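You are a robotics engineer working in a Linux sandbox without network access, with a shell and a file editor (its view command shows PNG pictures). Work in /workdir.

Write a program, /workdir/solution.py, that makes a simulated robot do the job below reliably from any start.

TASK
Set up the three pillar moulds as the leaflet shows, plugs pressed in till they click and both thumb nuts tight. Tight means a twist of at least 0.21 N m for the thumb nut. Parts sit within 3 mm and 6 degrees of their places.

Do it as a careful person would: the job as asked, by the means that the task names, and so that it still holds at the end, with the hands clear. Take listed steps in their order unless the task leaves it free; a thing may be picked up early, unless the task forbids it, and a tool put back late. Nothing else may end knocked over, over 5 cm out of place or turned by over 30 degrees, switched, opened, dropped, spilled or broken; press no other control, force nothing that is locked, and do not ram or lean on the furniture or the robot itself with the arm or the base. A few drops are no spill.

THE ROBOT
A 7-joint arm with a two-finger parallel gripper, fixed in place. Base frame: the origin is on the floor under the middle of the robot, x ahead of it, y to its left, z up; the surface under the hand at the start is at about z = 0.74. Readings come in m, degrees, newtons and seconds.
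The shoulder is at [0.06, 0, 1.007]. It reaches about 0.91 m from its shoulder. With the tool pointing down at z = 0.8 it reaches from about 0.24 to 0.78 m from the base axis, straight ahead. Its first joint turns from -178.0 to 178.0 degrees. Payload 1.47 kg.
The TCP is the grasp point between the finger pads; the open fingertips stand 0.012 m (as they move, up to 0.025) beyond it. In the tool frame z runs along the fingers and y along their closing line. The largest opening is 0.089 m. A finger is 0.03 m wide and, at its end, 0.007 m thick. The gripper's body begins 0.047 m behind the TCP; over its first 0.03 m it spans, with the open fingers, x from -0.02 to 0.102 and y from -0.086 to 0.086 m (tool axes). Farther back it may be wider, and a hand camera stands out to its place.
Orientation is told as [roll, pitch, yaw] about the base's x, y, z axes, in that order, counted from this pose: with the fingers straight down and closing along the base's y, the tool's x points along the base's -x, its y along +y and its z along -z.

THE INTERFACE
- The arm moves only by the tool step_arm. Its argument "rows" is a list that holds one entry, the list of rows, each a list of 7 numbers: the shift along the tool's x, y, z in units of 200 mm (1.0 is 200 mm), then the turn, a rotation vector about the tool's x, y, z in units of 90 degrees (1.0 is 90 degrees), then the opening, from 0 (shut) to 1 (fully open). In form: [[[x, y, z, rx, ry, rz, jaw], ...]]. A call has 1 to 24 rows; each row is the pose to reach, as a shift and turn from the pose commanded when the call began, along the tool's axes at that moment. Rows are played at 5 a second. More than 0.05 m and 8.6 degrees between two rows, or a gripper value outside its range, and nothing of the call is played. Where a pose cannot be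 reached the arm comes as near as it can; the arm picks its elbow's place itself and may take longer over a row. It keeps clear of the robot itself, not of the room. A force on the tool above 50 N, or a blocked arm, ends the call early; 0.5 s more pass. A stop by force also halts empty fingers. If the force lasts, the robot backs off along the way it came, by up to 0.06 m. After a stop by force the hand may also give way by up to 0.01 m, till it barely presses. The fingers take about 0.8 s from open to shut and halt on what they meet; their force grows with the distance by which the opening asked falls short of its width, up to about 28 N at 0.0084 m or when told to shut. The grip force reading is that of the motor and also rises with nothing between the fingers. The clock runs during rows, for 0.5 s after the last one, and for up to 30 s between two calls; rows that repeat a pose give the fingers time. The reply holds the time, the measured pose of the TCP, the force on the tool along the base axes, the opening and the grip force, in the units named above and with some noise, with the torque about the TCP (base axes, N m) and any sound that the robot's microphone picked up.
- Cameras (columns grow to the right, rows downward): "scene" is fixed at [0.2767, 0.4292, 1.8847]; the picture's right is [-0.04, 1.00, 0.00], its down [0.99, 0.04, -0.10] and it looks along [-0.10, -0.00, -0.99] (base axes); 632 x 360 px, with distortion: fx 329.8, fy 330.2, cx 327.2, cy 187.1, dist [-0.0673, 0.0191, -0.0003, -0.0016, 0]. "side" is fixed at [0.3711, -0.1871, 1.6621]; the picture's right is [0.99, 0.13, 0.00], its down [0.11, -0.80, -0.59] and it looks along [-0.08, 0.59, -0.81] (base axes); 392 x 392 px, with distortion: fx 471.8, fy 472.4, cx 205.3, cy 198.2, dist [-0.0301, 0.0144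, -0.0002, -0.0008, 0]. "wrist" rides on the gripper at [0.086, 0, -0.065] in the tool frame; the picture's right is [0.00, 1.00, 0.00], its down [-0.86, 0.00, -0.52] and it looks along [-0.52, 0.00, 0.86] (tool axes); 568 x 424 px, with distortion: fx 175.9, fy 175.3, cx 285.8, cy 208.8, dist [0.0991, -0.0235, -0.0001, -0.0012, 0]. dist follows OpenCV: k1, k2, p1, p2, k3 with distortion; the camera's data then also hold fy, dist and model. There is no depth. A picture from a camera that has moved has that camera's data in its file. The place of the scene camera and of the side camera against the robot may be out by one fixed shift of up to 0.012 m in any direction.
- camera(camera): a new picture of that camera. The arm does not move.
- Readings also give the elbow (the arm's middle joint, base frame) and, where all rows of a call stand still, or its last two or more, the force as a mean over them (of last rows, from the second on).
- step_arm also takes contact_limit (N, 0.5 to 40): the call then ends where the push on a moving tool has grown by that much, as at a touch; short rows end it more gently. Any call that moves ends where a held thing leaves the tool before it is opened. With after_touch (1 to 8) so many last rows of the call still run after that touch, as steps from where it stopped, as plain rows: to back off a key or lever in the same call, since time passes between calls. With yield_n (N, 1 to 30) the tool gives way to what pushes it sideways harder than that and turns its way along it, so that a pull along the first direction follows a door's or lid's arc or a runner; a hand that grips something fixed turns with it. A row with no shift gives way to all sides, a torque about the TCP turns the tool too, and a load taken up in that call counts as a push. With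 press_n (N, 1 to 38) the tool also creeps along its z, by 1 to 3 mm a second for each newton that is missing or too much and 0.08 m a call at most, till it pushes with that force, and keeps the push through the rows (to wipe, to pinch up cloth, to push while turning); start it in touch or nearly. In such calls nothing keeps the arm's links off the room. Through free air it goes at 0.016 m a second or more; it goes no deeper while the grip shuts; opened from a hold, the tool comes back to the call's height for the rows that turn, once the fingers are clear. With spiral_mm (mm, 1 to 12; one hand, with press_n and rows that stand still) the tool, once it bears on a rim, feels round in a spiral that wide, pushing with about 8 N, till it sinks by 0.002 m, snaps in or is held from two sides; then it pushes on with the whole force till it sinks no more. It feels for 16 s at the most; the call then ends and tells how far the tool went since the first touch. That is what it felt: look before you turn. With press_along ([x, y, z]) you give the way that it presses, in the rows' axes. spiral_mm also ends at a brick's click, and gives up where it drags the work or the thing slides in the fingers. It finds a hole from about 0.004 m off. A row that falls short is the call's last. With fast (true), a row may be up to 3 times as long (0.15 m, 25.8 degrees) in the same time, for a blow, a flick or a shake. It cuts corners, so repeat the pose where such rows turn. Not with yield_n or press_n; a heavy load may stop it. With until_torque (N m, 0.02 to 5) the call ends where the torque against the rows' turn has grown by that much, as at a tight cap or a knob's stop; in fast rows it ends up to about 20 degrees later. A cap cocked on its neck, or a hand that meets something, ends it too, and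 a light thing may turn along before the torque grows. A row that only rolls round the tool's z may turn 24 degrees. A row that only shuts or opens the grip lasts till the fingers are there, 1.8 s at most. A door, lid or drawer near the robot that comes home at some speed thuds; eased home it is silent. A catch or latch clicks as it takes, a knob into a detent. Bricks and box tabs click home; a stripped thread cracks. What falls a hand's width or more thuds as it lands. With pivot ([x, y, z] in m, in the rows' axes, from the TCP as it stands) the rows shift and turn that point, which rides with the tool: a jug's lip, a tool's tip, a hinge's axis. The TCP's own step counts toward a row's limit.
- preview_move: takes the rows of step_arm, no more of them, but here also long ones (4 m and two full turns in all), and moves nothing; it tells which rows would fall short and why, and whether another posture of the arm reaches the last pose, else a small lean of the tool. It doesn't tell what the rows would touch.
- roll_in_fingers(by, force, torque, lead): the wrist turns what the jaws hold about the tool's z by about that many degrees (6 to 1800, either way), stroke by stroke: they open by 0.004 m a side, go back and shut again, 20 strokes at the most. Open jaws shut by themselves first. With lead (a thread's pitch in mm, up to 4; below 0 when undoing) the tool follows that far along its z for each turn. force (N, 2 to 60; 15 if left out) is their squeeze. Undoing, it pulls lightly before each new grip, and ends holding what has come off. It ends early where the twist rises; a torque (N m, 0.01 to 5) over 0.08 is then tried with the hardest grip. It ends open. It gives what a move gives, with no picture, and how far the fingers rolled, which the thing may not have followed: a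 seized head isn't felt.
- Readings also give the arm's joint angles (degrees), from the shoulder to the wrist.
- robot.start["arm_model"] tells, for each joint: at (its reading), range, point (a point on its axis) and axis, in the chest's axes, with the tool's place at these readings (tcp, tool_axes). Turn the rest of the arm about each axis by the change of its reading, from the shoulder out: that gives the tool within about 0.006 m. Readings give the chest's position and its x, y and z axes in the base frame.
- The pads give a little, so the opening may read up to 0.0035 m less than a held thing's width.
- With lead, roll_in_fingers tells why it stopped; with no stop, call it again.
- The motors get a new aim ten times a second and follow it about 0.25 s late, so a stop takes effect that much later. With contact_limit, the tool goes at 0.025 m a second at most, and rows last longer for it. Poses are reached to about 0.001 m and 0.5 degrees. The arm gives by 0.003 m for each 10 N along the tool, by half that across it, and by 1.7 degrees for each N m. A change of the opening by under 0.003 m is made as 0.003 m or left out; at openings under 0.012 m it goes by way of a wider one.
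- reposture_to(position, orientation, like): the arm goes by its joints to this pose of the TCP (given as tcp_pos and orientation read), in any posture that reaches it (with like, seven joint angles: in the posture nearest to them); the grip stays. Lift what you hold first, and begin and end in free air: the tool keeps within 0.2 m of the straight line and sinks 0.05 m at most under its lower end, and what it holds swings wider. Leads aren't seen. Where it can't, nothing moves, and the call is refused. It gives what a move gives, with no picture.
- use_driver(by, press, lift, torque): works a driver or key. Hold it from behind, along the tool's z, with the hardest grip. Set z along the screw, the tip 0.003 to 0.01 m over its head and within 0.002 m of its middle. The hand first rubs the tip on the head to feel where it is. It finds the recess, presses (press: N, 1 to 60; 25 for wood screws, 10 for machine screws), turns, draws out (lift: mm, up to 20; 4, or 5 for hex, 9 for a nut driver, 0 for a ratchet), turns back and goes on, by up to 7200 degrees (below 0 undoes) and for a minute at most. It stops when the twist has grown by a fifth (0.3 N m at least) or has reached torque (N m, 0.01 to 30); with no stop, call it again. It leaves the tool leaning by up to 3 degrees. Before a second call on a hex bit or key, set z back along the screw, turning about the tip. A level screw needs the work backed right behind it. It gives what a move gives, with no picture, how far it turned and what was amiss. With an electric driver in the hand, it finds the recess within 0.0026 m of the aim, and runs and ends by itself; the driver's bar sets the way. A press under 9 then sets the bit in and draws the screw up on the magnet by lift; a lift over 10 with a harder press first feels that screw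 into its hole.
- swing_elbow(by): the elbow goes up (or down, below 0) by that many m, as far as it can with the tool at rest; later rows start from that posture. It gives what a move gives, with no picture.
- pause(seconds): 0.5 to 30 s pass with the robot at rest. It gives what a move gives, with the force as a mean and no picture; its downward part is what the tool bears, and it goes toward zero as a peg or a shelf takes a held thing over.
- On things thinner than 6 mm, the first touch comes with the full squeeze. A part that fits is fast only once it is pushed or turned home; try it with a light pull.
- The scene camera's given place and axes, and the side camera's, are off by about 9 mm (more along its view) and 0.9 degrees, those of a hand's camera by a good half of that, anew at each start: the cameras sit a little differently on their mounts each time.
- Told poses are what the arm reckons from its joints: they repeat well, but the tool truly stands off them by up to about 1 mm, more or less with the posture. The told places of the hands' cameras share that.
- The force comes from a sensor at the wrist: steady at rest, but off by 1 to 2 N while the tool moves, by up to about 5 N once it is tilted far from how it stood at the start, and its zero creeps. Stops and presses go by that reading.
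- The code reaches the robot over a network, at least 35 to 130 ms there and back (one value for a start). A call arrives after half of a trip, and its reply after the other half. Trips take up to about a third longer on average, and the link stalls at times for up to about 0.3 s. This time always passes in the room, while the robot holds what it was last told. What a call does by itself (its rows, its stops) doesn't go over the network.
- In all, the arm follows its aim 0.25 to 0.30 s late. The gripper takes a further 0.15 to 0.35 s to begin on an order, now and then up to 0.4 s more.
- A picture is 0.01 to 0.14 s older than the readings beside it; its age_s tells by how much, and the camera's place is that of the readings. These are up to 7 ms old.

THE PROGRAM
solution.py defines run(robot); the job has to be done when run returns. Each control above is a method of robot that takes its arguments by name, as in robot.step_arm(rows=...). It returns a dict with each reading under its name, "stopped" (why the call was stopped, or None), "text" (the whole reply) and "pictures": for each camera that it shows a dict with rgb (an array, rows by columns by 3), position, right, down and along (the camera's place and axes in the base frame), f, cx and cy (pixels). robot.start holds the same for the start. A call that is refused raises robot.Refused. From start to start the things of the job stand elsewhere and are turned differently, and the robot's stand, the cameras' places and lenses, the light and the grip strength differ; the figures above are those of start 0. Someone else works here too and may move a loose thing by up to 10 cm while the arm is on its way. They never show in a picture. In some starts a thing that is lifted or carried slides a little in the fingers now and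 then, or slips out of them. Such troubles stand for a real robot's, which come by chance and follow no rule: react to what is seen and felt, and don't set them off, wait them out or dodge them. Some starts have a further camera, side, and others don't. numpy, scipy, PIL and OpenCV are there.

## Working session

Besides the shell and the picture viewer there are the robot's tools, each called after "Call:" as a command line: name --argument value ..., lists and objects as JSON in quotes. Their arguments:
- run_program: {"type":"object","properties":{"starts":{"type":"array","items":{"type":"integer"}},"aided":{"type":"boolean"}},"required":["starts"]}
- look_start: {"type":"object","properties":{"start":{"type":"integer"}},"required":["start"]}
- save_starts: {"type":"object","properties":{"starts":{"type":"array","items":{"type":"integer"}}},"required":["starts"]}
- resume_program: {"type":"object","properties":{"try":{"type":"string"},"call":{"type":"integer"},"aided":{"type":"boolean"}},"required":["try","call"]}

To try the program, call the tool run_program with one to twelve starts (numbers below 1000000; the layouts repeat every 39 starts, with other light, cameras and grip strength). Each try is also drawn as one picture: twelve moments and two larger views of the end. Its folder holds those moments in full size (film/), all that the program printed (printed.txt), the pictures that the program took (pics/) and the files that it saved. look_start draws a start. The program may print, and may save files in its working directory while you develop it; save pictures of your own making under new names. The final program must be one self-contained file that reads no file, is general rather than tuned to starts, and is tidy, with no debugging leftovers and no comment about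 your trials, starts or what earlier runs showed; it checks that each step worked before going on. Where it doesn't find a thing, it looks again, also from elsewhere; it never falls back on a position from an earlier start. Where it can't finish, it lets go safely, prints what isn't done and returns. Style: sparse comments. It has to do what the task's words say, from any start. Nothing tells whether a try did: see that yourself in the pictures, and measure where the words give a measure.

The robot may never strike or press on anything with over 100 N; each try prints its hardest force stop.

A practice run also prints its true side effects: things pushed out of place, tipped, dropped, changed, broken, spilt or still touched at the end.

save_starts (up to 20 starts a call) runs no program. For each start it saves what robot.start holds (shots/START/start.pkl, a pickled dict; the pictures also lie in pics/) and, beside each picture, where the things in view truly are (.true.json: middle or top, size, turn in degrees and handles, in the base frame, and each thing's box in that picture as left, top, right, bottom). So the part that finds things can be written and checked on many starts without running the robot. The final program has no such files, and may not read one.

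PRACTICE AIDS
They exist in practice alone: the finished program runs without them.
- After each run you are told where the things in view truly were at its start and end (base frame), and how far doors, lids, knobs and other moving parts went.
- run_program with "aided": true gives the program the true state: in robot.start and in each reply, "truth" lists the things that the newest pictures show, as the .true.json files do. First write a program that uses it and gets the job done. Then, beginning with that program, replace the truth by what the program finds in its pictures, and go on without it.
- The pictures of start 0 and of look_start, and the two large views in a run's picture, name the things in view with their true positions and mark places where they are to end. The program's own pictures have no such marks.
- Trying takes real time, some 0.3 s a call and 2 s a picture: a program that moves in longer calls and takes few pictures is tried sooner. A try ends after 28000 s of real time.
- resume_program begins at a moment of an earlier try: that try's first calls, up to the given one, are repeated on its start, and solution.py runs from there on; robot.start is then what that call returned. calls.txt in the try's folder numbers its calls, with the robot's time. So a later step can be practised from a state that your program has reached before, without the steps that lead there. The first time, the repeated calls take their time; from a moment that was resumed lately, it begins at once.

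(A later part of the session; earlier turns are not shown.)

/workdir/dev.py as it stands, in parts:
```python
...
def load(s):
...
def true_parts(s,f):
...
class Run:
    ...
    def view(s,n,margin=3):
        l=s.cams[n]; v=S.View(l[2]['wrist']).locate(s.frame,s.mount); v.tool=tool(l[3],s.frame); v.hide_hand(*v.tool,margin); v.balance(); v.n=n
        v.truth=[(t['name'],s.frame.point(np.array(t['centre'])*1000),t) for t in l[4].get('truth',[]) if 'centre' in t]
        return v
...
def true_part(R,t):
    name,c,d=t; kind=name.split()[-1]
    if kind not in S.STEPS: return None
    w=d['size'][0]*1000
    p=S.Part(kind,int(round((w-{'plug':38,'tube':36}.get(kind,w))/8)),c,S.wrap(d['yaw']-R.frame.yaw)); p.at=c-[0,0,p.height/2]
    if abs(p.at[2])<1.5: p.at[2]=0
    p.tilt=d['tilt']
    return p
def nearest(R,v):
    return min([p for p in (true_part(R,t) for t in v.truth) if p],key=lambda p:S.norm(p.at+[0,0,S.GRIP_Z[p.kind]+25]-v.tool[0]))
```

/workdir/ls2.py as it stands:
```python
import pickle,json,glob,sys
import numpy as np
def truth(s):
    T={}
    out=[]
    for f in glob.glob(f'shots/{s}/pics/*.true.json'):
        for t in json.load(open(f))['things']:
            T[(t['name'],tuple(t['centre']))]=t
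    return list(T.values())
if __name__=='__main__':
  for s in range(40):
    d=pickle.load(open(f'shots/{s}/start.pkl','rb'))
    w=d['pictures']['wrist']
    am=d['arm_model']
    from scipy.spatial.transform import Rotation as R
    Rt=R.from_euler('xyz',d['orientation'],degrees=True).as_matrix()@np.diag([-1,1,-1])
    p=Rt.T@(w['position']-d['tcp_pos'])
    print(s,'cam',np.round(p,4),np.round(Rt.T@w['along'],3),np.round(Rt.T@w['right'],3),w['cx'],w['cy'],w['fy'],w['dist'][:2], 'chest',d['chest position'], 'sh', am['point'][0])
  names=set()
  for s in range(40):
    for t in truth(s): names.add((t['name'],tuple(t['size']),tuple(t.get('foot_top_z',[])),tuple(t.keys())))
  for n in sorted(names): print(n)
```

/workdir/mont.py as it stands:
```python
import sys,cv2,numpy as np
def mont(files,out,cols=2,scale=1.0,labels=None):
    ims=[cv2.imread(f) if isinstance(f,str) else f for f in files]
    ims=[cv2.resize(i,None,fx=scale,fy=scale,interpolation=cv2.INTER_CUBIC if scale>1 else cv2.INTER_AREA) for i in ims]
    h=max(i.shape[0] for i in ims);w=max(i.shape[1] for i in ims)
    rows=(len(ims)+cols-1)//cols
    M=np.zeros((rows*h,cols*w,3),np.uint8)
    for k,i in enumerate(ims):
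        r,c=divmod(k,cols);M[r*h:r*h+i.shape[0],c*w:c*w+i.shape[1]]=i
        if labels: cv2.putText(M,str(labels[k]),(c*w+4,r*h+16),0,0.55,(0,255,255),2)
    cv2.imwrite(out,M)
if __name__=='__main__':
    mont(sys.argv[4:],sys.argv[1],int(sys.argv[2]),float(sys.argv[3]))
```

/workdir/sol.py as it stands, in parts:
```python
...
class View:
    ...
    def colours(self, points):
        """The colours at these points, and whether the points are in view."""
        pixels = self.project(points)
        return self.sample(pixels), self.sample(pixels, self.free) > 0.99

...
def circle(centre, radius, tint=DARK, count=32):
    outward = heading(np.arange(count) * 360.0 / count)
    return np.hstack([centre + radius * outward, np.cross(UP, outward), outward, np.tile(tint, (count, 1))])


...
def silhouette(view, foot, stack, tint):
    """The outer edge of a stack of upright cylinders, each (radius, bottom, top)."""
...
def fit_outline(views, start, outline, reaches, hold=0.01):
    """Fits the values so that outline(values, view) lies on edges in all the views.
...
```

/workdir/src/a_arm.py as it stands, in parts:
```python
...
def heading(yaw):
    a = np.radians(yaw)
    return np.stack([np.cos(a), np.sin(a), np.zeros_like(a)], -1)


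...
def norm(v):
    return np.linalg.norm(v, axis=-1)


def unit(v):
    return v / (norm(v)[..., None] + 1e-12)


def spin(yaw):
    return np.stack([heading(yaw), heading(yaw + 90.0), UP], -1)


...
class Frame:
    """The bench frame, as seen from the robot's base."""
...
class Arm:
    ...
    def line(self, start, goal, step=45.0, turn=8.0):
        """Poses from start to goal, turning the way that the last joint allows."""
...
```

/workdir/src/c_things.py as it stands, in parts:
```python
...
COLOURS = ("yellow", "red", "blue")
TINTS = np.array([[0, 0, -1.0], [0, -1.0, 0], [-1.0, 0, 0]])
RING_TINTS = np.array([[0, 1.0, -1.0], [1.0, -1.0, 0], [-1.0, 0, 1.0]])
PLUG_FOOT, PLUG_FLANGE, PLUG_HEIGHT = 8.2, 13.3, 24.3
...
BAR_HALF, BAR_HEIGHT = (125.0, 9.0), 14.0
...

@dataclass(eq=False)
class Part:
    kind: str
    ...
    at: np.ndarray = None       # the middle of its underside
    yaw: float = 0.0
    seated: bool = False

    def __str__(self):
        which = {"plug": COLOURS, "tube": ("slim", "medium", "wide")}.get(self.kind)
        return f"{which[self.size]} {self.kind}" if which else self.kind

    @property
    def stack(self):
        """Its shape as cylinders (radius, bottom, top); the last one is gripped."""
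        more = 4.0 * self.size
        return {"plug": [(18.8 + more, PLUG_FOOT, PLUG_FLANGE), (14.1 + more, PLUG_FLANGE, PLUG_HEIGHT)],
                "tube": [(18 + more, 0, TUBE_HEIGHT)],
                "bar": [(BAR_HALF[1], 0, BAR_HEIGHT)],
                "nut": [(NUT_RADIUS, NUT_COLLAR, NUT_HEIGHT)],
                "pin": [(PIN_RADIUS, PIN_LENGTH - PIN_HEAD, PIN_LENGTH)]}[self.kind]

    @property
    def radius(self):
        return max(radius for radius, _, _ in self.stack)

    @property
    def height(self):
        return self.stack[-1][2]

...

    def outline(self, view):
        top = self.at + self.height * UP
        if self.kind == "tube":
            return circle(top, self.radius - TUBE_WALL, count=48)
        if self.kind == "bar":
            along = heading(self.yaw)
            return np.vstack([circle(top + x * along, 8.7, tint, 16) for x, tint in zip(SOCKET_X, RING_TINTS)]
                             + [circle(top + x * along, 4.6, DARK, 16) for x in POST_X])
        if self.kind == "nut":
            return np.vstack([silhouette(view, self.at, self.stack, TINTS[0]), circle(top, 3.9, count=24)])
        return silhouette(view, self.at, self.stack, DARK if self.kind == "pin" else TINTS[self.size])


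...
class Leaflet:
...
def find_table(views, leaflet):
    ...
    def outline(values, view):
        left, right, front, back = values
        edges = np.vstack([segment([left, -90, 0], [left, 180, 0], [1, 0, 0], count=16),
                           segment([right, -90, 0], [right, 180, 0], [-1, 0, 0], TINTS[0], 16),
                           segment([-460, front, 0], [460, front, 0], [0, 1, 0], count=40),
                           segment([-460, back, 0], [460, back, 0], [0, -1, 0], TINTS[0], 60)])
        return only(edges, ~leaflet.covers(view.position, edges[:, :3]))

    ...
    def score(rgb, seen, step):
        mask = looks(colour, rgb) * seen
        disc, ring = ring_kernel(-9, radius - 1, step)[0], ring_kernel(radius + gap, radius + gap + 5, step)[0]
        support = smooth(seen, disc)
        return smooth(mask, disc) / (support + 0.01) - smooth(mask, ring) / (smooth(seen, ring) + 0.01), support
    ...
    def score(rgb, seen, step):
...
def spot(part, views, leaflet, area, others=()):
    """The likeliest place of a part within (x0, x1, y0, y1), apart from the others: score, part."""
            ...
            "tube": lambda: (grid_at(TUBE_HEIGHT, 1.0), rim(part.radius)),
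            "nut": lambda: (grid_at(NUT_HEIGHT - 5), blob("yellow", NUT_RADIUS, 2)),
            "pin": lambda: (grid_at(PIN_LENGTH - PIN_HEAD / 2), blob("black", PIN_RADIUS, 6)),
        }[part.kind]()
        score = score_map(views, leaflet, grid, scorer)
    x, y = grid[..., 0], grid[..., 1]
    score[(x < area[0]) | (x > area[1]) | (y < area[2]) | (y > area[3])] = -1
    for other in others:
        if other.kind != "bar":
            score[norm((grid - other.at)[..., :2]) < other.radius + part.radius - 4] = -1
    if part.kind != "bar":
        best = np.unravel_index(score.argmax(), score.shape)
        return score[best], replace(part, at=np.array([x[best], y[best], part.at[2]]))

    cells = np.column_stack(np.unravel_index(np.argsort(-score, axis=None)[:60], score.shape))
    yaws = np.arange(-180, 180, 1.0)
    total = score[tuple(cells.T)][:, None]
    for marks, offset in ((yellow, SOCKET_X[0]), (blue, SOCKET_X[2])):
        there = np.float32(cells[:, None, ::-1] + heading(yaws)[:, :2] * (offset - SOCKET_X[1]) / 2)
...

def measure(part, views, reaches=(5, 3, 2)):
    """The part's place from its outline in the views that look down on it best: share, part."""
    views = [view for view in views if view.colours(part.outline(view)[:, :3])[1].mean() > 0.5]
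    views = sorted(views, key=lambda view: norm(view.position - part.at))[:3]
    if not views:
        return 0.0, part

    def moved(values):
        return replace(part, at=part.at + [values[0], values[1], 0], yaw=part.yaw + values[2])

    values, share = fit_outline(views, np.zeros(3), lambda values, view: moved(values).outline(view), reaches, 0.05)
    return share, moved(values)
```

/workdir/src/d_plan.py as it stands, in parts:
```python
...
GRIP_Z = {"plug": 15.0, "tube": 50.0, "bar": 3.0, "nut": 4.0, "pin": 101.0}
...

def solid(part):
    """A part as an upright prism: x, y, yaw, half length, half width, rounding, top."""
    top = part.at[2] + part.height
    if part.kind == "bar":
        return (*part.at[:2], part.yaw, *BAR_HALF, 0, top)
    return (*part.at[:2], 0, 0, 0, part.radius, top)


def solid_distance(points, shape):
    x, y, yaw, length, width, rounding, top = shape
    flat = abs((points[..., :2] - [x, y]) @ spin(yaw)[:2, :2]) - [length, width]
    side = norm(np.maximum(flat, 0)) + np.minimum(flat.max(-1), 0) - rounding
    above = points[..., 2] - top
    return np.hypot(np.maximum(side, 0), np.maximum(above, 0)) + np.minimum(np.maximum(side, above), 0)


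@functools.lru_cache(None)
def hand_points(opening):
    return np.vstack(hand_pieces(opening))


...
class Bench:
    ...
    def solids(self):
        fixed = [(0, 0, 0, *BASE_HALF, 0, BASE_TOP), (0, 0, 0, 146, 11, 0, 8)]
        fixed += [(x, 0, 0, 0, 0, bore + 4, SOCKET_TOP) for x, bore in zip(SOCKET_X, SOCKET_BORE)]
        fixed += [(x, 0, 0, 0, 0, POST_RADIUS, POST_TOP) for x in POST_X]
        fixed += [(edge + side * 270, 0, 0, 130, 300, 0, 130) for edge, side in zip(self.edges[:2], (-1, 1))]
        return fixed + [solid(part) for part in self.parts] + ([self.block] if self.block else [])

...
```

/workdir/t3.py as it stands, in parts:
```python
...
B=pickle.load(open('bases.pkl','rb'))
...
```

```bash
cd /workdir && for s in 0 1 2 3 5 9; do echo "== $s"; awk '/> pick/{k=$3" "$4; sub(/\[.*/,"",k); printf "\n%s: ", k} /TRUE/{ if (match($0,/rel \[[^]]*\] tilt [0-9]*/)) printf "%s | ", substr($0,RSTART+4,RLENGTH-4)} /TROUBLE/{printf "TROUBLE"}' runs/015_start$s/trace.txt | sed 's/  */ /g;s/ tilt /t/g'; echo; done
```

```text
== 0

yellow plug: [-83.8 38.9 37.6]t0 | [ 0. -0.3 61.7]t0 | [-0.5 0.3 27. ]t0 | [ 0.3 -0.3 27.9]t0 | [ 0.5 0.9 27.8]t0 | [ 0.1 0.1 147.4]t0 | 
blue plug: [-28.6 -1. 174.5]t0 | [-7.9 -0.5 61.8]t0 | [-2.8 0.8 27.5]t0 | [-3.2 0.1 28. ]t0 | [-2.6 -0.6 28.1]t0 | [-29.6 -0.3 175.5]t0 | 
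blue plug: [ 1.3 0.5 173.1]t0 | [ 0.9 -0.2 61.1]t0 | [ 0.5 0.6 25.1]t0 | [ 0.7 0.4 26. ]t1 | [ 0.7 0.2 31.2]t0 | [ 1.2 -0.4 166.6]t0 | 
red plug: [ 0.6 56.1 161.8]t0 | [-19.3 0.7 61.6]t0 | [-7.8 0.4 30.1]t0 | [-7.2 0.3 30.5]t1 | [-8.2 0. 30.5]t1 | [-58.5 1.8 170.3]t0 | 
red plug: [ 0.8 0.1 175.4]t0 | [ 0.3 0.4 61.1]t0 | [ 0.5 -0.2 26.6]t0 | TROUBLE
== 1

blue plug: [ -2. -1.2 172.7]t0 | [-1.3 -1. 60.8]t0 | [-1.1 -0.1 26.3]t0 | [-0.6 0.1 26.9]t1 | [-0.2 0.8 26.8]t0 | [ -1.2 1.6 149.2]t0 | 
red plug: [-82. 5.8 146.9]t0 | [ 1.4 -63.4 60.9]t0 | TROUBLE[-192.4 85.2 155.3]t0 | [-70.6 -12.5 224.1]t0 | [-64. -41.4 202.7]t0 | [155.9 12.9 147. ]t0 | [ 17.1 101.8 200.6]t1 | [-16.3 -42.1 189.2]t1 | [ -68.5 -107.7 169.9]t1 | 
red plug: [ 1.2 2.1 172.1]t0 | [-0.3 0.7 62. ]t0 | [-0.9 -0.1 26.3]t0 | [-0.4 0.3 26.6]t1 | [-1.1 0.1 26.5]t0 | [ -0.7 -0.8 150.6]t0 | 
yellow plug: [ 94.4 -34.7 135. ]t0 | [10. -0.3 63.9]t0 | [ 4.3 -0.7 29.9]t0 | [ 3.6 -0.4 30. ]t0 | [ 3.3 -0.2 29.8]t0 | [ 28.7 0.1 176.1]t0 | 
yellow plug: [ -0.6 0.1 175.5]t0 | [-1.5 -0.8 61.8]t0 | [-1.6 0.1 27.6]t0 | [-2.1 -0.3 27.6]t0 | TROUBLE
== 2
[-60.4 -67.6 193.8]t0 | [ 61.6 -0.7 171.1]t1 | [ 52. 83.7 169.8]t1 | [-57.5 -82.5 189.4]t0 | [-136. 30.7 149. ]t0 | [-48.5 -24.3 157.5]t0 | [-156.3 64.9 86.8]t0 | 
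nut: [-28.5 -69.1 113.1]t1 | [-1.5 0.4 57.6]t0 | [-0.7 -0.6 20.6]t0 | [-1. -0.6 20.9]t0 | [-0.4 0.3 20.6]t0 | [ 0.4 0.2 170.2]t0 | 
red plug: [ 0.9 -0.1 175.6]t0 | [ 1.2 -0.9 61.1]t0 | [ 1. 0.1 26.1]t0 | [ 0.8 0.2 26.3]t0 | [ 0.7 0.6 26.3]t0 | [ 0.8 0.1 147.1]t0 | 
yellow plug: [ 70.3 50.6 148. ]t0 | [ 0.5 -0.9 61.6]t0 | [ 0.4 0.3 26.3]t0 | [-0.5 0.8 26.5]t0 | [-0.5 0.4 26.8]t1 | [ -0.4 1.6 147.4]t0 | 
blue plug: [-98.7 -42.2 37.1]t0 | [-0.6 -0.7 60.3]t0 | [-0.2 -0.7 25.5]t0 | TROUBLE
== 3

blue plug: [ 0.3 -0.3 170.8]t0 | [-0.6 -0.7 60.7]t0 | [-0.9 0.3 25.2]t0 | [-0.9 1.2 26. ]t1 | [-0.7 0.3 25.2]t0 | [ -1. 0.7 160.8]t0 | 
red plug: [-51.5 67.1 148.1]t0 | [ 0.5 0.3 60.8]t0 | [-1.6 0.7 26.9]t0 | [-1.1 0.5 27. ]t0 | [-0. 0.9 27.6]t0 | [ -0.1 0.1 151.2]t0 | 
yellow plug: [ 0.6 -0.6 175.1]t0 | [-56.7 -16.9 61.9]t0 | TROUBLE[-105.1 100.7 179.6]t0 | [-72.2 -24.1 200.8]t0 | [-96.8 -44.7 201.5]t0 | [157.1 48.9 140.3]t0 | [ 29. 104.7 202.6]t1 | [-39.9 -28.9 183. ]t1 | [-108.7 -77.1 149. ]t1 | 
yellow plug: [-60.3 -54.1 149.9]t0 | [ 0.1 -0.5 62. ]t0 | [-2.1 0.5 27.3]t0 | [-1.4 -0.4 27.3]t1 | [-2.4 -0.2 27.3]t1 | [ -1.1 -0.6 162.9]t0 | 
medium tube: [ -0.5 2. 182.1]t0 | [ 0.9 -0. 88.1]t0 | [ 0.2 0. 33.6]t0 | [ 0.4 0.6 34.1]t0 | [ 0.2 0.7 33.8]t0 | [ -0.1 1.2 156.8]t0 | 
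wide tube: [ -0.5 1.2 179.8]t0 | [ 0.4 -0.7 87.5]t0 | [-0.3 0.2 32.3]t0 | [ 0.1 0.9 32.4]t0 | [ 1.1 -0. 32.8]t0 | [ 1.2 -0.2 155.8]t0 | 
slim tube: [ 2.1 2. 181.5]t0 | [-0.3 0.8 88.6]t0 | [ 0.5 0.3 34. ]t0 | [ 0.7 0.7 34. ]t1 | [ 0.5 0.7 34. ]t1 | [ -1.4 0.1 156.9]t0 | 
bar: [-31.2 -81.7 112.4]t1 | [-19.1 0. 55.9]t0 | [-20.6 0.8 20.8]t0 | [-19.3 0.2 20.1]t0 | [-20.2 -0.1 20.1]t0 | [-19.8 0. 63.8]t0 | 
nut: [-40.2 -72.8 110. ]t1 | TROUBLE[-109.3 -78.2 148.8]t1 | [-39.7 -26.8 183.6]t1 | [ -52.8 -126.8 136.8]t0 | [ -4.9 1.1 148.9]t0 | [-49. 128.8 139. ]t0 | [-146.4 173.8 153.1]t0 | [-292.9 246.9 74.8]t0 | [-216.4 237. 73.8]t0 | [-76.3 151.1 136.4]t0 | [ 5.4 93.5 109. ]t0 | [ 21. -46.9 113.4]t0 | [ 47.2 45.4 165.9]t1 | [ 3.2 -21.2 153. ]t1 | [-94.4 -56.5 173.3]t0 | 
nut: [-59.2 -67.8 111.4]t1 | [ 1.5 -0.1 57.2]t0 | [ 0.3 0.8 19.9]t0 | [ 0.9 0.8 20.6]t0 | [ 1.3 0.6 20.4]t0 | [ 0.3 0.9 52.5]t0 | 
nut: [ 8. -102.6 131.7]t1 | [-9. -0.5 59.7]t0 | [-2.9 -0.8 22.6]t0 | [-2.8 -0.3 23.5]t0 | [-2.3 0.9 22.9]t0 | [-112.6 71.3 110.5]t1 | 
nut: [-79.9 87.3 125.5]t1 | [ 0.6 1.2 58.2]t0 | [ 0.6 0.4 21.3]t0 | [ 0.4 0.8 21.4]t1 | [ 0.5 0.2 21.1]t1 | [-1.6 0.8 56.3]t0 | TROUBLE
== 5

blue plug: [ -1.8 0.7 176.3]t0 | [ 1.3 0.1 61.2]t0 | [ 0.5 -0.2 26.3]t0 | [ 0.9 -0.1 25.9]t0 | [ 1.2 -0.1 26.7]t0 | [ 1. -0.3 142.8]t0 | 
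red plug: [-61.7 54. 146.2]t0 | [-1.1 1.2 61.2]t0 | [ 0. -0.3 26.6]t0 | [ 0.5 0. 27.3]t1 | [ 0.4 0.2 26.7]t0 | [ 0.1 -0.7 150.3]t0 | 
yellow plug: [ -1. 0.5 175.4]t0 | [-0.2 1.3 62.4]t0 | [ 0.4 0.3 27.1]t0 | [-0. 0.6 27.8]t0 | [-0.7 0.4 28.2]t0 | [ 0.2 0.5 150.8]t0 | 
slim tube: [ -0.8 0.3 182.3]t0 | [ 1. 0.6 89.3]t0 | [ 0.7 0.3 34.4]t0 | [ 1. -0.5 35. ]t0 | [ 0.6 0.1 34.6]t0 | [ -0.2 0.4 157.4]t0 | 
wide tube: [ 1.7 1.7 181.1]t0 | [ 1.1 0.5 86.9]t0 | [ 0.1 0.5 32.8]t0 | [-0.4 -0.3 33.4]t0 | [-0.6 -0.2 33. ]t0 | [ -0.7 0.2 157. ]t0 | 
medium tube: [ 29.7 0.7 180.9]t0 | [34.4 56.4 86.4]t0 | TROUBLE[-28.8 177.8 213.3]t0 | [-158.7 174.6 136.5]t0 | [-52.5 65.4 180.9]t0 | [-25.2 58.5 190.3]t0 | [-38.8 -77.2 186. ]t0 | [-35.7 -37.2 183.4]t1 | [-88.5 -97.7 157.8]t1 | 
medium tube: [ 30. -0.2 181.8]t0 | [13.5 -0.3 88. ]t0 | [ 4.2 0. 36.5]t0 | [ 4.7 0.3 37.3]t0 | [ 4. 0.4 36.4]t0 | [ 25.8 0.1 157.9]t0 | 
bar: [-17. -91.3 109.7]t1 | [ 0.5 -1. 57. ]t0 | [ 0.7 -0.7 20.9]t0 | [ 0.4 -0.3 21.5]t0 | [ 1. 0.4 21.1]t0 | [ 0.5 -0. 64.1]t0 | 
nut: [ 28.7 -108.9 111.4]t1 | [-0.3 0. 57.6]t0 | [ 0.6 0.6 20.5]t0 | [ 0.4 0.5 20.6]t0 | [ 1. 0.5 21. ]t0 | [-1. 0.4 56.1]t0 | 
nut: [ 61.6 -0.1 179.4]t0 | [18.1 -1.1 60.1]t0 | [ 6.8 -0.4 24.6]t0 | [ 7.5 -0.9 24.5]t1 | [ 7.8 0.2 24.4]t1 | [ 37.7 105.9 125.4]t1 | 
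nut: [-38.8 98.6 125.4]t1 | [-0.3 0.4 58. ]t0 | [ 0.7 0.1 21.5]t0 | [ 1.5 0.2 21.8]t0 | [ 0.9 0.2 22.2]t0 | [-1.5 -0.3 57.4]t0 | TROUBLE
== 9

nut: [-77.7 44.7 43.4]t0 | [ 9.1 2.2 59.5]t0 | [ 2.2 0.6 23. ]t0 | [ 2.5 0.2 23.6]t0 | [ 4. -0. 23.2]t0 | [ 28.9 0.1 170. ]t0 | 
blue plug: [ 2.8 1.9 174. ]t0 | [ 1.8 -1.3 59.8]t0 | [ 1.3 0.1 25.9]t0 | [ 0.2 0.2 26.1]t0 | [ 0.6 -0.9 26.5]t1 | [ 0.5 -0.5 161.5]t0 | 
red plug: [ 0.3 -0.6 175. ]t0 | [ 0.2 -0.4 61.4]t0 | [ 1.1 -0.2 26.1]t0 | [ 1.3 -0.2 26.9]t0 | [ 0.5 0.3 26.5]t0 | [ 0.3 -0.3 151.3]t0 | 
yellow plug: [ 1.8 0.9 175.5]t0 | [-0.1 -0.9 62.4]t0 | [ 0. 0. 26.]t0 | [ 0.3 -0.2 26.9]t0 | [ 0.3 -0.2 27. ]t0 | [ 39. 39.4 136.4]t0 | 
medium tube: [ 1.9 0.8 180.5]t0 | [ 1.4 -0.5 88.4]t0 | [ 1.6 0.2 33.1]t0 | [ 0.7 0.4 32.7]t1 | [ 1. -0.1 33.6]t0 | [ 0.6 -0.9 156.7]t0 | 
wide tube: [ 0.7 -0.5 180. ]t0 | [ 0.6 -1.2 87. ]t0 | [ 0.5 0. 32.7]t0 | [ 0.8 0.7 32.5]t1 | [ 1.1 -0.3 32.5]t0 | [ 0.1 -0.6 156.2]t0 | 
slim tube: [138.7 -45.6 73.2]t0 | [ 0.2 -2.7 89.3]t0 | [ 0.2 -0.6 34.7]t0 | [ 0.6 -0.8 34.5]t0 | [ 0.1 0.1 34.7]t1 | [ 2.6 -0. 158.5]t0 | 
bar: [ 0.8 0.6 168.6]t0 | [63.8 13.1 56.6]t0 | TROUBLE[-74.3 -83.5 169. ]t1 | [ -3.5 -29.1 195.8]t1 | [-33.7 -71.6 193. ]t0 | [ -8.9 -11.6 196.3]t0 | [-45.1 51.3 191.1]t0 | [-170.2 142.4 148.9]t0 | [-320.6 203.1 64.1]t0 | 
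bar: [ 17.1 -105.4 109.9]t1 | [ 1.7 -0. 57.3]t0 | [ 0.8 0. 21.2]t0 | [ 0.3 -0.1 21.1]t1 | [ 0.7 0.8 21.2]t0 | [ 0.5 0.7 64. ]t0 | 
nut: [ -0.1 -0.1 170.1]t0 | [ 0.9 -0.6 58.5]t0 | [ 1.2 -0. 20.6]t0 | [ 1.4 0.4 20.4]t0 | [ 1.5 0.3 21.2]t0 | [-0.8 -1.2 56.8]t0 | 
nut: [ 0.6 -1. 185.7]t0 | [-0. -0.2 57.6]t0 | [-0.3 -0.2 20.1]t0 | [ 0.1 -0.6 20.7]t0 | [ 0.9 0.5 20.3]t0 | [-0.7 -0. 57. ]t0 | 
pin: [ -0.6 -1.6 214.7]t1 | [ 0.7 -1.1 109.4]t1 | [ 0.4 -1.5 68.6]t1 | [ 0.9 -1. 68.5]t1 | [ 0.6 -0.3 68. ]t1 | [ 44.2 -16.6 157.4]t0 | 
pin: [ 1.6 0.5 218.8]t1 | [ -0.3 -2.2 108.9]t1 | [ 1.9 -1.7 67.9]t2 | [ 1.3 -0.7 67.9]t2 | [ 1.5 -1. 67.7]t1 | [ 0.4 5.2 172.1]t0 | 
pin: [ 1.1 -0.3 219.1]t1 | [ 0.8 -0.7 109.1]t1 | [ 1.9 -1.5 67.5]t2 | [ 1.6 -0.6 67.8]t1 | [ 1.1 -1.2 67.6]t1 | [ 44.7 25. 156.9]t0 | 
```

```bash
cd /workdir && cat > solution.py <<'E'
import numpy as np
def run(robot):
    def st(rows,**k):
        r=robot.step_arm(rows=[rows],**k); return r
    def show(t,r): print(t,'yaw %.1f'%r['orientation'][2],'z %.1f'%(r['tcp_pos'][2]*1000-740),'w %.1f'%(r['grip_width']*1000),'gf',r['gripper_force'],'T',r['wrist_torque'][2],'F',r['contact_force'],(r['stopped'] or '')[:70],r.get('heard',''),r.get('fingers rolled',''))
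    show('start',robot.start)
    show('shut',st([[0,0,0,0,0,0,0]]))
    for k in range(9):
        show('turn',st([[0,0,0,0,0,a/90,0] for a in (2,4,6,8,8)]))
    show('open',st([[0,0,0,0,0,0,.45]]))
    show('back',st([[0,0,0,0,0,-a/90,.45] for a in (24,48,72,72)]))
    for k in range(2):
        show('roll',robot.roll_in_fingers(by=90,force=40,torque=0.3,lead=1.25))
E
grep -n "roll" runs/015_start3/calls.txt | tail -3 | cut -c1-150
```

```text
258:258 609.6 s roll_in_fingers
265:265 665.3 s roll_in_fingers
270:270 702.6 s roll_in_fingers
```

Call:
resume_program --try "015_start3" --call 270

```text
start 3: the program ran to its end; ended at 748 s after 14 calls; force stops 0; side effects: none; picture: runs/016_start3/film.png
truly, at the start (base frame, m): slim mould tube middle [0.142, 0.526, 0.78], turned 127.0 degrees; wick pin middle [0.527, 0.105, 0.806], turned 135.0 degrees; medium mould tube middle [0.118, 0.438, 0.78], turned -159.0 degrees; wick pin middle [0.555, 0.077, 0.806], turned 135.0 degrees; wide mould tube middle [0.172, 0.322, 0.78], turned 133.0 degrees; wick pin middle [0.583, 0.048, 0.806], turned 135.0 degrees; wick bar middle [0.535, -0.017, 0.747], turned -44.0 degrees; mould plug middle [0.241, 0.506, 0.752], turned 139.0 degrees; mould plug middle [0.065, 0.558, 0.752], turned -135.0 degrees; mould plug middle [0.008, 0.626, 0.752], turned 8.0 degrees; thumb nut middle [0.639, 0.143, 0.747], turned -126.0 degrees; thumb nut middle [0.636, -0.026, 0.747], turned 38.0 degrees; mould leaflet middle [0.489, 0.348, 0.89], turned -44.0 degrees; pin block middle [0.555, 0.078, 0.76], turned -45.0 degrees
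truly, at the end (base frame, m): slim mould tube middle [0.296, 0.319, 0.805], turned 147.0 degrees; wick pin middle [0.527, 0.105, 0.806], turned 135.0 degrees; medium mould tube middle [0.34, 0.276, 0.805], turned 161.0 degrees; wick pin middle [0.555, 0.077, 0.806], turned 135.0 degrees; wide mould tube middle [0.387, 0.229, 0.805], turned 52.0 degrees; wick pin middle [0.583, 0.048, 0.806], turned 135.0 degrees; wick bar middle [0.343, 0.273, 0.852], turned -45.0 degrees; mould plug middle [0.296, 0.319, 0.765], turned -142.0 degrees; mould plug middle [0.339, 0.276, 0.765], turned 114.0 degrees; mould plug middle [0.387, 0.228, 0.765], turned -111.0 degrees; thumb nut middle [0.422, 0.193, 0.866], turned 71.0 degrees; thumb nut middle [0.264, 0.351, 0.867], turned -160.0 degrees; mould leaflet middle [0.489, 0.348, 0.89], turned -44.0 degrees; pin block middle [0.555, 0.078, 0.76], turned -45.0 degrees
truly, parts that move: brown carton right top flap turns from 90 (shut) to 0 (open) degrees: -0 at the start, -0 to -0 on the way, -0 at the end
start yaw 143.6 z 147.6 w 42.9 gf 0.1 T -0.02 F [0.0, -0.2, -0.4] it turns too hard, or the strokes slip, at about 0.24 N m  231.0
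shut yaw 143.7 z 147.6 w 27.6 gf 27.6 T -0.02 F [1.4, 1.4, -0.4]   
turn yaw 135.9 z 147.6 w 27.6 gf 27.5 T 0.14 F [-0.3, -1.6, 0.7]   
turn yaw 127.9 z 147.5 w 27.6 gf 28.2 T 0.21 F [-0.4, -1.1, 1.0]   
turn yaw 120.1 z 147.5 w 27.6 gf 28.0 T 0.21 F [0.3, 0.7, -0.3]   
turn yaw 112.1 z 147.5 w 27.6 gf 27.5 T 0.18 F [0.1, -0.9, 0.3]   
turn yaw 104.2 z 147.4 w 27.6 gf 27.9 T 0.2 F [0.2, -0.5, 0.1]   
turn yaw 96.0 z 147.4 w 27.9 gf 28.2 T 0.21 F [0.5, 0.2, -0.2]   
turn yaw 88.1 z 147.4 w 27.9 gf 28.4 T 0.16 F [0.4, 0.2, -0.3]   
turn yaw 79.9 z 147.4 w 27.3 gf 27.9 T 0.02 F [-0.4, -0.3, -0.2]   
turn yaw 72.2 z 147.4 w 27.3 gf 27.9 T 0.2 F [1.6, 2.8, 0.1]   
open yaw 71.7 z 147.6 w 40.5 gf 0.1 T -0.01 F [0.1, 0.4, 0.0]   
back yaw 143.8 z 147.9 w 40.5 gf 0.1 T -0.01 F [0.2, 0.2, -0.2]   
roll yaw 129.3 z 148.0 w 42.3 gf 0.0 T -0.02 F [0.2, -0.1, -0.2] the twist at the wrist rose to the torque asked for  2.0
roll yaw 124.3 z 147.9 w 41.1 gf 0.1 T -0.02 F [0.2, 0.0, -0.3] the twist at the wrist rose to the torque asked for  1.0
```

```bash
cd /workdir && grep -B6 "TROUBLE the nut" runs/015_start3/trace.txt | cut -c1-150; grep "measure.*nut" runs/015_start3/trace.txt | head -9 | cut -c1-90; python3 - <<'E'
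from t3 import *
import json
st=pickle.load(open('shots/0/start.pkl','rb')); print(st['arm_model']['range'], len(S.hand_points(40)))
out=[]
for s in range(39):
    o,yaw=B[s]; f=S.Frame(np.array([o[0]*1000,o[1]*1000,740]),np.round(np.degrees(yaw)/45)*45-90)
    T=true_parts(s,f)
    for p,y in T.get('leaflet',[]):
        at=p-47.5*S.heading(y+90); out.append('%d:(%d,%d,%d)'%(s,at[0],at[1],y))
print(' '.join(out))
E
```

```text
  > pick nut[272.9 -69.3   0.    0. ] G(-40,0,0 c1)
    .#171 t257 step  p[272.8 -69.9 176.1 -39.9   0. ] w38.7 F[ 0.  -0.2  0.2] q[-7 11  1 88]  
    > sight nut[272.9 -69.3   0.    0. ]
      #172 cam TRUE wick pin [288.5  11.6  66. ] rel [-40.2 -72.8 110. ] tilt 1 yaw 180
      = spot (0.00 nut[264.9 -77.3   0.    0. ])
      = measure (0.00 nut[264.9 -77.3   0.    0. ])
      TROUBLE the nut is not where it was
    = measure (1.00 nut[300.6 117.9   0.    0. ])
    = measure (0.63 nut[274.6 -68.7   0.    0. ])
  = measure (1.00 nut[300.3 117.8   0.    0. ])
  = measure (0.54 nut[272.9 -69.3   0.    0. ])
      = measure (0.00 nut[264.9 -77.3   0.    0. ])
  = measure (1.00 nut[300.5 117.7   0.    0. ])
  = measure (1.00 nut[300.5 117.9   0.    0. ])
  = measure (0.72 nut[418.7  -3.8   0.    0. ])
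      = measure (0.82 nut[418.2  -3.8   0.    0. ])
[[-175.0, 175.0], [-116.0, 118.0], [-175.0, 175.0], [-3.0, 181.0], [-175.0, 175.0], [-95.0, 178.0], [-175.0, 175.0]] 3934
0:(-9,117,-1) 2:(-24,123,0) 3:(53,121,1) 4:(-6,120,2) 5:(-16,72,6) 6:(26,91,-1) 8:(2,107,0) 9:(7,116,1) 10:(85,79,0) 11:(-1,84,2) 12:(-15,95,0) 14:(73,112,1) 15:(2,105,0) 16:(37,103,2) 18:(12,85,0) 19:(-62,84,-6) 22:(-68,91,1) 23:(-7,94,-3) 24:(26,97,0) 25:(-16,107,0) 26:(40,97,-2) 27:(10,83,-2) 28:(-10,114,0) 29:(19,98,-1) 30:(0,120,0) 32:(107,105,0) 36:(26,124,0) 38:(16,132,0)
```

```bash
cd /workdir && cat > t6.py <<'E'
from dev import *
from dataclasses import replace
def outl(p,v,mode):
    top=p.at+p.height*S.UP
    if p.kind=='plug' and mode: return S.silhouette(v,p.at,p.stack,S.RING_TINTS[p.size])
    if p.kind=='nut' and mode: return np.vstack([S.silhouette(v,p.at,p.stack,S.RING_TINTS[0]),S.circle(top,3.9,count=24)])
    return p.outline(v)
res={}
for nm in sys.argv[1:]:
    R=Run(nm)
    for n in sorted(R.cams)[12:]:
        v=R.view(n); p=nearest(R,v); tcp,ax,w=v.tool
        if abs(w-p.width)>2 or S.norm(p.at+[0,0,S.GRIP_Z[p.kind]+25]-tcp)>50: continue
        ahead=S.unit(ax[:,0]*[1,1,0]); aside=ax[:,1]
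        for mode in (0,1,2):
            if mode==2: v.free[:]=1
            best=None
            for drop in (-3,0,3):
                val,sh=S.fit_outline([v],[0,0,drop],lambda a,view:outl(replace(p,at=p.at+a[0]*ahead+a[1]*aside-a[2]*S.UP),view,mode),(3,2,2),np.array([.1,.1,.1]))
                if best is None or sh>best[1]: best=(val,sh)
            res.setdefault((p.kind,mode),[]).append([*best[0],best[1]])
for k,a in sorted(res.items()):
    a=np.array(a); print(k,len(a),'mean',a.mean(0),'sd',a.std(0),'min share %.2f'%a[:,3].min())
E
python3 t6.py 015_start0 015_start1 015_start2 015_start3 015_start5 015_start9
```

```text
('bar', 0) 9 mean [-0.47  0.19 -0.4   0.92] sd [0.48 0.66 0.19 0.08] min share 0.79
('bar', 1) 9 mean [-0.47  0.19 -0.4   0.92] sd [0.48 0.66 0.19 0.08] min share 0.79
('bar', 2) 9 mean [-0.48  0.14 -0.41  0.92] sd [0.49 0.59 0.2  0.08] min share 0.80
('nut', 0) 30 mean [-0.28 -0.09 -0.43  0.89] sd [3.47 0.59 2.75 0.1 ] min share 0.68
('nut', 1) 30 mean [-0.51 -0.09 -0.2   0.99] sd [0.96 0.58 0.86 0.05] min share 0.70
('nut', 2) 30 mean [-0.92 -0.07  0.13  0.93] sd [0.75 0.57 0.63 0.04] min share 0.79
('pin', 0) 9 mean [-7.08  1.39  5.11  0.89] sd [2.59 0.41 2.82 0.16] min share 0.50
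('pin', 1) 9 mean [-7.08  1.39  5.11  0.89] sd [2.59 0.41 2.82 0.16] min share 0.50
('pin', 2) 9 mean [-7.63  1.31  5.88  0.87] sd [1.46 0.43 1.11 0.1 ] min share 0.65
('plug', 0) 58 mean [-0.27 -0.1   0.36  0.82] sd [1.36 0.56 1.08 0.16] min share 0.35
('plug', 1) 58 mean [-0.76 -0.08  0.69  0.97] sd [1.27 0.55 1.41 0.06] min share 0.75
('plug', 2) 58 mean [-1.01 -0.09  1.04  0.66] sd [1.18 0.53 1.29 0.07] min share 0.50
('tube', 0) 27 mean [ 0.09 -0.13 -0.68  0.84] sd [2.28 0.64 1.45 0.11] min share 0.59
('tube', 1) 27 mean [ 0.09 -0.13 -0.68  0.84] sd [2.28 0.64 1.45 0.11] min share 0.59
('tube', 2) 27 mean [-1.36 -0.15  0.38  0.83] sd [1.7  0.52 1.38 0.08] min share 0.71
```

```bash
cd /workdir && python3 - <<'E'
p='src/c_things.py'; s=open(p).read()
s=s.replace('''TINTS = np.array([[0, 0, -1.0], [0, -1.0, 0], [-1.0, 0, 0]])
RING_TINTS = np.array(''','''TAN = np.array([0, 0, -1.0])
TINTS = np.array(''').replace("RING_TINTS","TINTS")
s=s.replace("[-1, 0, 0], TINTS[0], 16)","[-1, 0, 0], TAN, 16)").replace("[0, -1, 0], TINTS[0], 60)","[0, -1, 0], TAN, 60)")
s=s.replace('''    def outline(self, view):
        top =''','''    @property
    def prism(self):
        """The room it takes: x, y, yaw, half length, half width, rounding, top."""
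        top = self.at[2] + self.height
        if self.kind == "bar":
            return (*self.at[:2], self.yaw, *BAR_HALF, 0, top)
        return (*self.at[:2], 0, 0, 0, self.radius, top)

    def outline(self, view):
        top =''')
s=s.replace('''@dataclass
class Leaflet:''','''def beside(points, prism):
    """How far points are from an upright prism, seen from above."""
    x, y, yaw, length, width, rounding, _ = prism
    flat = abs((points[..., :2] - [x, y]) @ spin(yaw)[:2, :2]) - [length, width]
    return norm(np.maximum(flat, 0)) + np.minimum(flat.max(-1), 0) - rounding


@dataclass
class Leaflet:''')
s=s.replace('''        if other.kind != "bar":
            score[norm((grid - other.at)[..., :2]) < other.radius + part.radius - 4] = -1
''','''        score[beside(grid, other.prism) < part.radius - 4] = -1
''')
a=s.index("def measure(")
s=s[:a]+'''def measure(part, views, directions=np.eye(3)[:2], reaches=(5, 3, 2)):
    """Shifts the part along these directions till its outline fits the nearest views: share, part."""
    views = [view for view in views if view.colours(part.outline(view)[:, :3])[1].mean() > 0.2]
    views = sorted(views, key=lambda view: norm(view.position - part.at))[:3]
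    if not views:
        return 0.0, part

    def moved(values):
        return replace(part, at=part.at + values[1:] @ directions, yaw=part.yaw + values[0])

    values, share = fit_outline(views, np.zeros(len(directions) + 1),
                                lambda values, view: moved(values).outline(view), reaches, 0.05)
    return share, moved(values)
'''
open(p,'w').write(s)
p='src/d_plan.py'; s=open(p).read()
a=s.index("def solid(part)"); b=s.index("@functools.lru_cache(None)\ndef hand_points")
s=s[:a]+'''def prism_distance(points, prism):
    side, above = beside(points, prism), points[..., 2] - prism[6]
    return np.hypot(np.maximum(side, 0), np.maximum(above, 0)) + np.minimum(np.maximum(side, above), 0)


'''+s[b:]
s=s.replace("solid(part) for part","part.prism for part").replace("solid_distance","prism_distance")
open(p,'w').write(s)
E
cat > t2.py <<'E'
from dev import *
for nm in sys.argv[1:]:
    R=Run(nm); V=[R.view(n,12) for n in sorted(R.cams)[:12]]; T={}
    for v in V:
        for t in v.truth:
            p=true_part(R,t)
            if p: T[tuple(p.at.round())]=p
    found=[]; line=[]
    for kind,size in S.KIT:
        p=S.Part(kind,size,np.array([0,0,8.*(kind=='pin')]))
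        sc,q=S.spot(p,V[5:],R.leaflet,R.edges,found)
        sh,r=S.measure(q,V[5:]); found.append(r)
        last=kind not in('nut','pin') or sum(f.kind==kind for f in found)==(2 if kind=='nut' else 3)
        sc2,q2=S.spot(p,V[5:],R.leaflet,R.edges,found) if kind!='bar' and last else (0,0)
        e=min([(r.at-t.at)[:2] for t in T.values() if t.kind==kind and t.size==size],key=S.norm)
        line.append('%s%d %d%s %d e%.1f'%(kind[:2],size,100*sc,'/%d'%(100*sc2) if sc2>.3 else '',100*sh,S.norm(e)))
    print(nm[4:],'|'.join(line),flush=True)
E
(python3 t2.py 015_start0 015_start1 015_start2 014_start21 > o1.txt & python3 t2.py 015_start3 015_start5 015_start9 > o2.txt; wait); cat o1.txt o2.txt
```

```text
start0 pl0 94/58 100 e0.9|pl1 95/37 99 e0.5|pl2 96 79 e0.8|tu2 94/45 87 e1.4|tu1 95/35 100 e0.7|tu0 95/34 100 e0.8|ba0 91 100 e1.3|nu0 93 99 e0.5|nu0 90 95 e1.1|pi0 88 90 e1.4|pi0 86 91 e2.4|pi0 86/50 95 e1.7
start1 pl0 96/55 100 e0.6|pl1 94/33 100 e0.7|pl2 95 68 e1.3|tu2 93/48 97 e0.4|tu1 95/51 100 e1.0|tu0 96/52 97 e0.8|ba0 93 100 e0.4|nu0 92 95 e1.5|nu0 58 92 e0.6|pi0 91 96 e0.4|pi0 89 91 e0.1|pi0 88/55 96 e0.9
start2 pl0 92/46 100 e1.3|pl1 95/36 100 e1.1|pl2 95 74 e0.9|tu2 95/39 96 e1.2|tu1 96/46 100 e0.8|tu0 96/37 95 e1.3|ba0 93 100 e0.6|nu0 76 83 e1.3|nu0 54 98 e0.9|pi0 89 88 e2.1|pi0 88 92 e1.9|pi0 87/52 85 e2.0
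start21 pl0 94/56 100 e1.1|pl1 92 100 e1.1|pl2 97 84 e2.1|tu2 93/38 93 e1.0|tu1 96/40 100 e0.7|tu0 95/39 100 e0.8|ba0 90 98 e0.5|nu0 90 98 e0.4|nu0 86 100 e0.4|pi0 90 80 e1.2|pi0 89 83 e1.6|pi0 88/55 94 e1.1
start3 pl0 94/60 100 e0.7|pl1 91/30 98 e0.8|pl2 94 78 e0.6|tu2 95/35 100 e0.5|tu1 97/32 100 e0.7|tu0 95/33 96 e0.7|ba0 92 97 e0.1|nu0 91 100 e0.9|nu0 48 78 e0.4|pi0 92 97 e0.1|pi0 88 92 e1.1|pi0 87/61 93 e1.1
start5 pl0 93/59 100 e0.6|pl1 82 86 e1.0|pl2 96 80 e0.5|tu2 92/48 94 e0.8|tu1 94/44 95 e1.2|tu0 96/35 100 e1.0|ba0 92 97 e1.3|nu0 91 95 e1.5|nu0 90 95 e0.6|pi0 87 89 e1.7|pi0 87 78 e1.4|pi0 84/47 74 e2.0
start9 pl0 94/59 100 e0.8|pl1 94/32 97 e1.6|pl2 94 86 e1.6|tu2 95/37 96 e0.9|tu1 96 100 e1.6|tu0 95 100 e1.4|ba0 93 100 e0.6|nu0 94 98 e0.7|nu0 91 95 e0.9|pi0 89 83 e1.4|pi0 87 85 e1.8|pi0 83/50 80 e1.1
```

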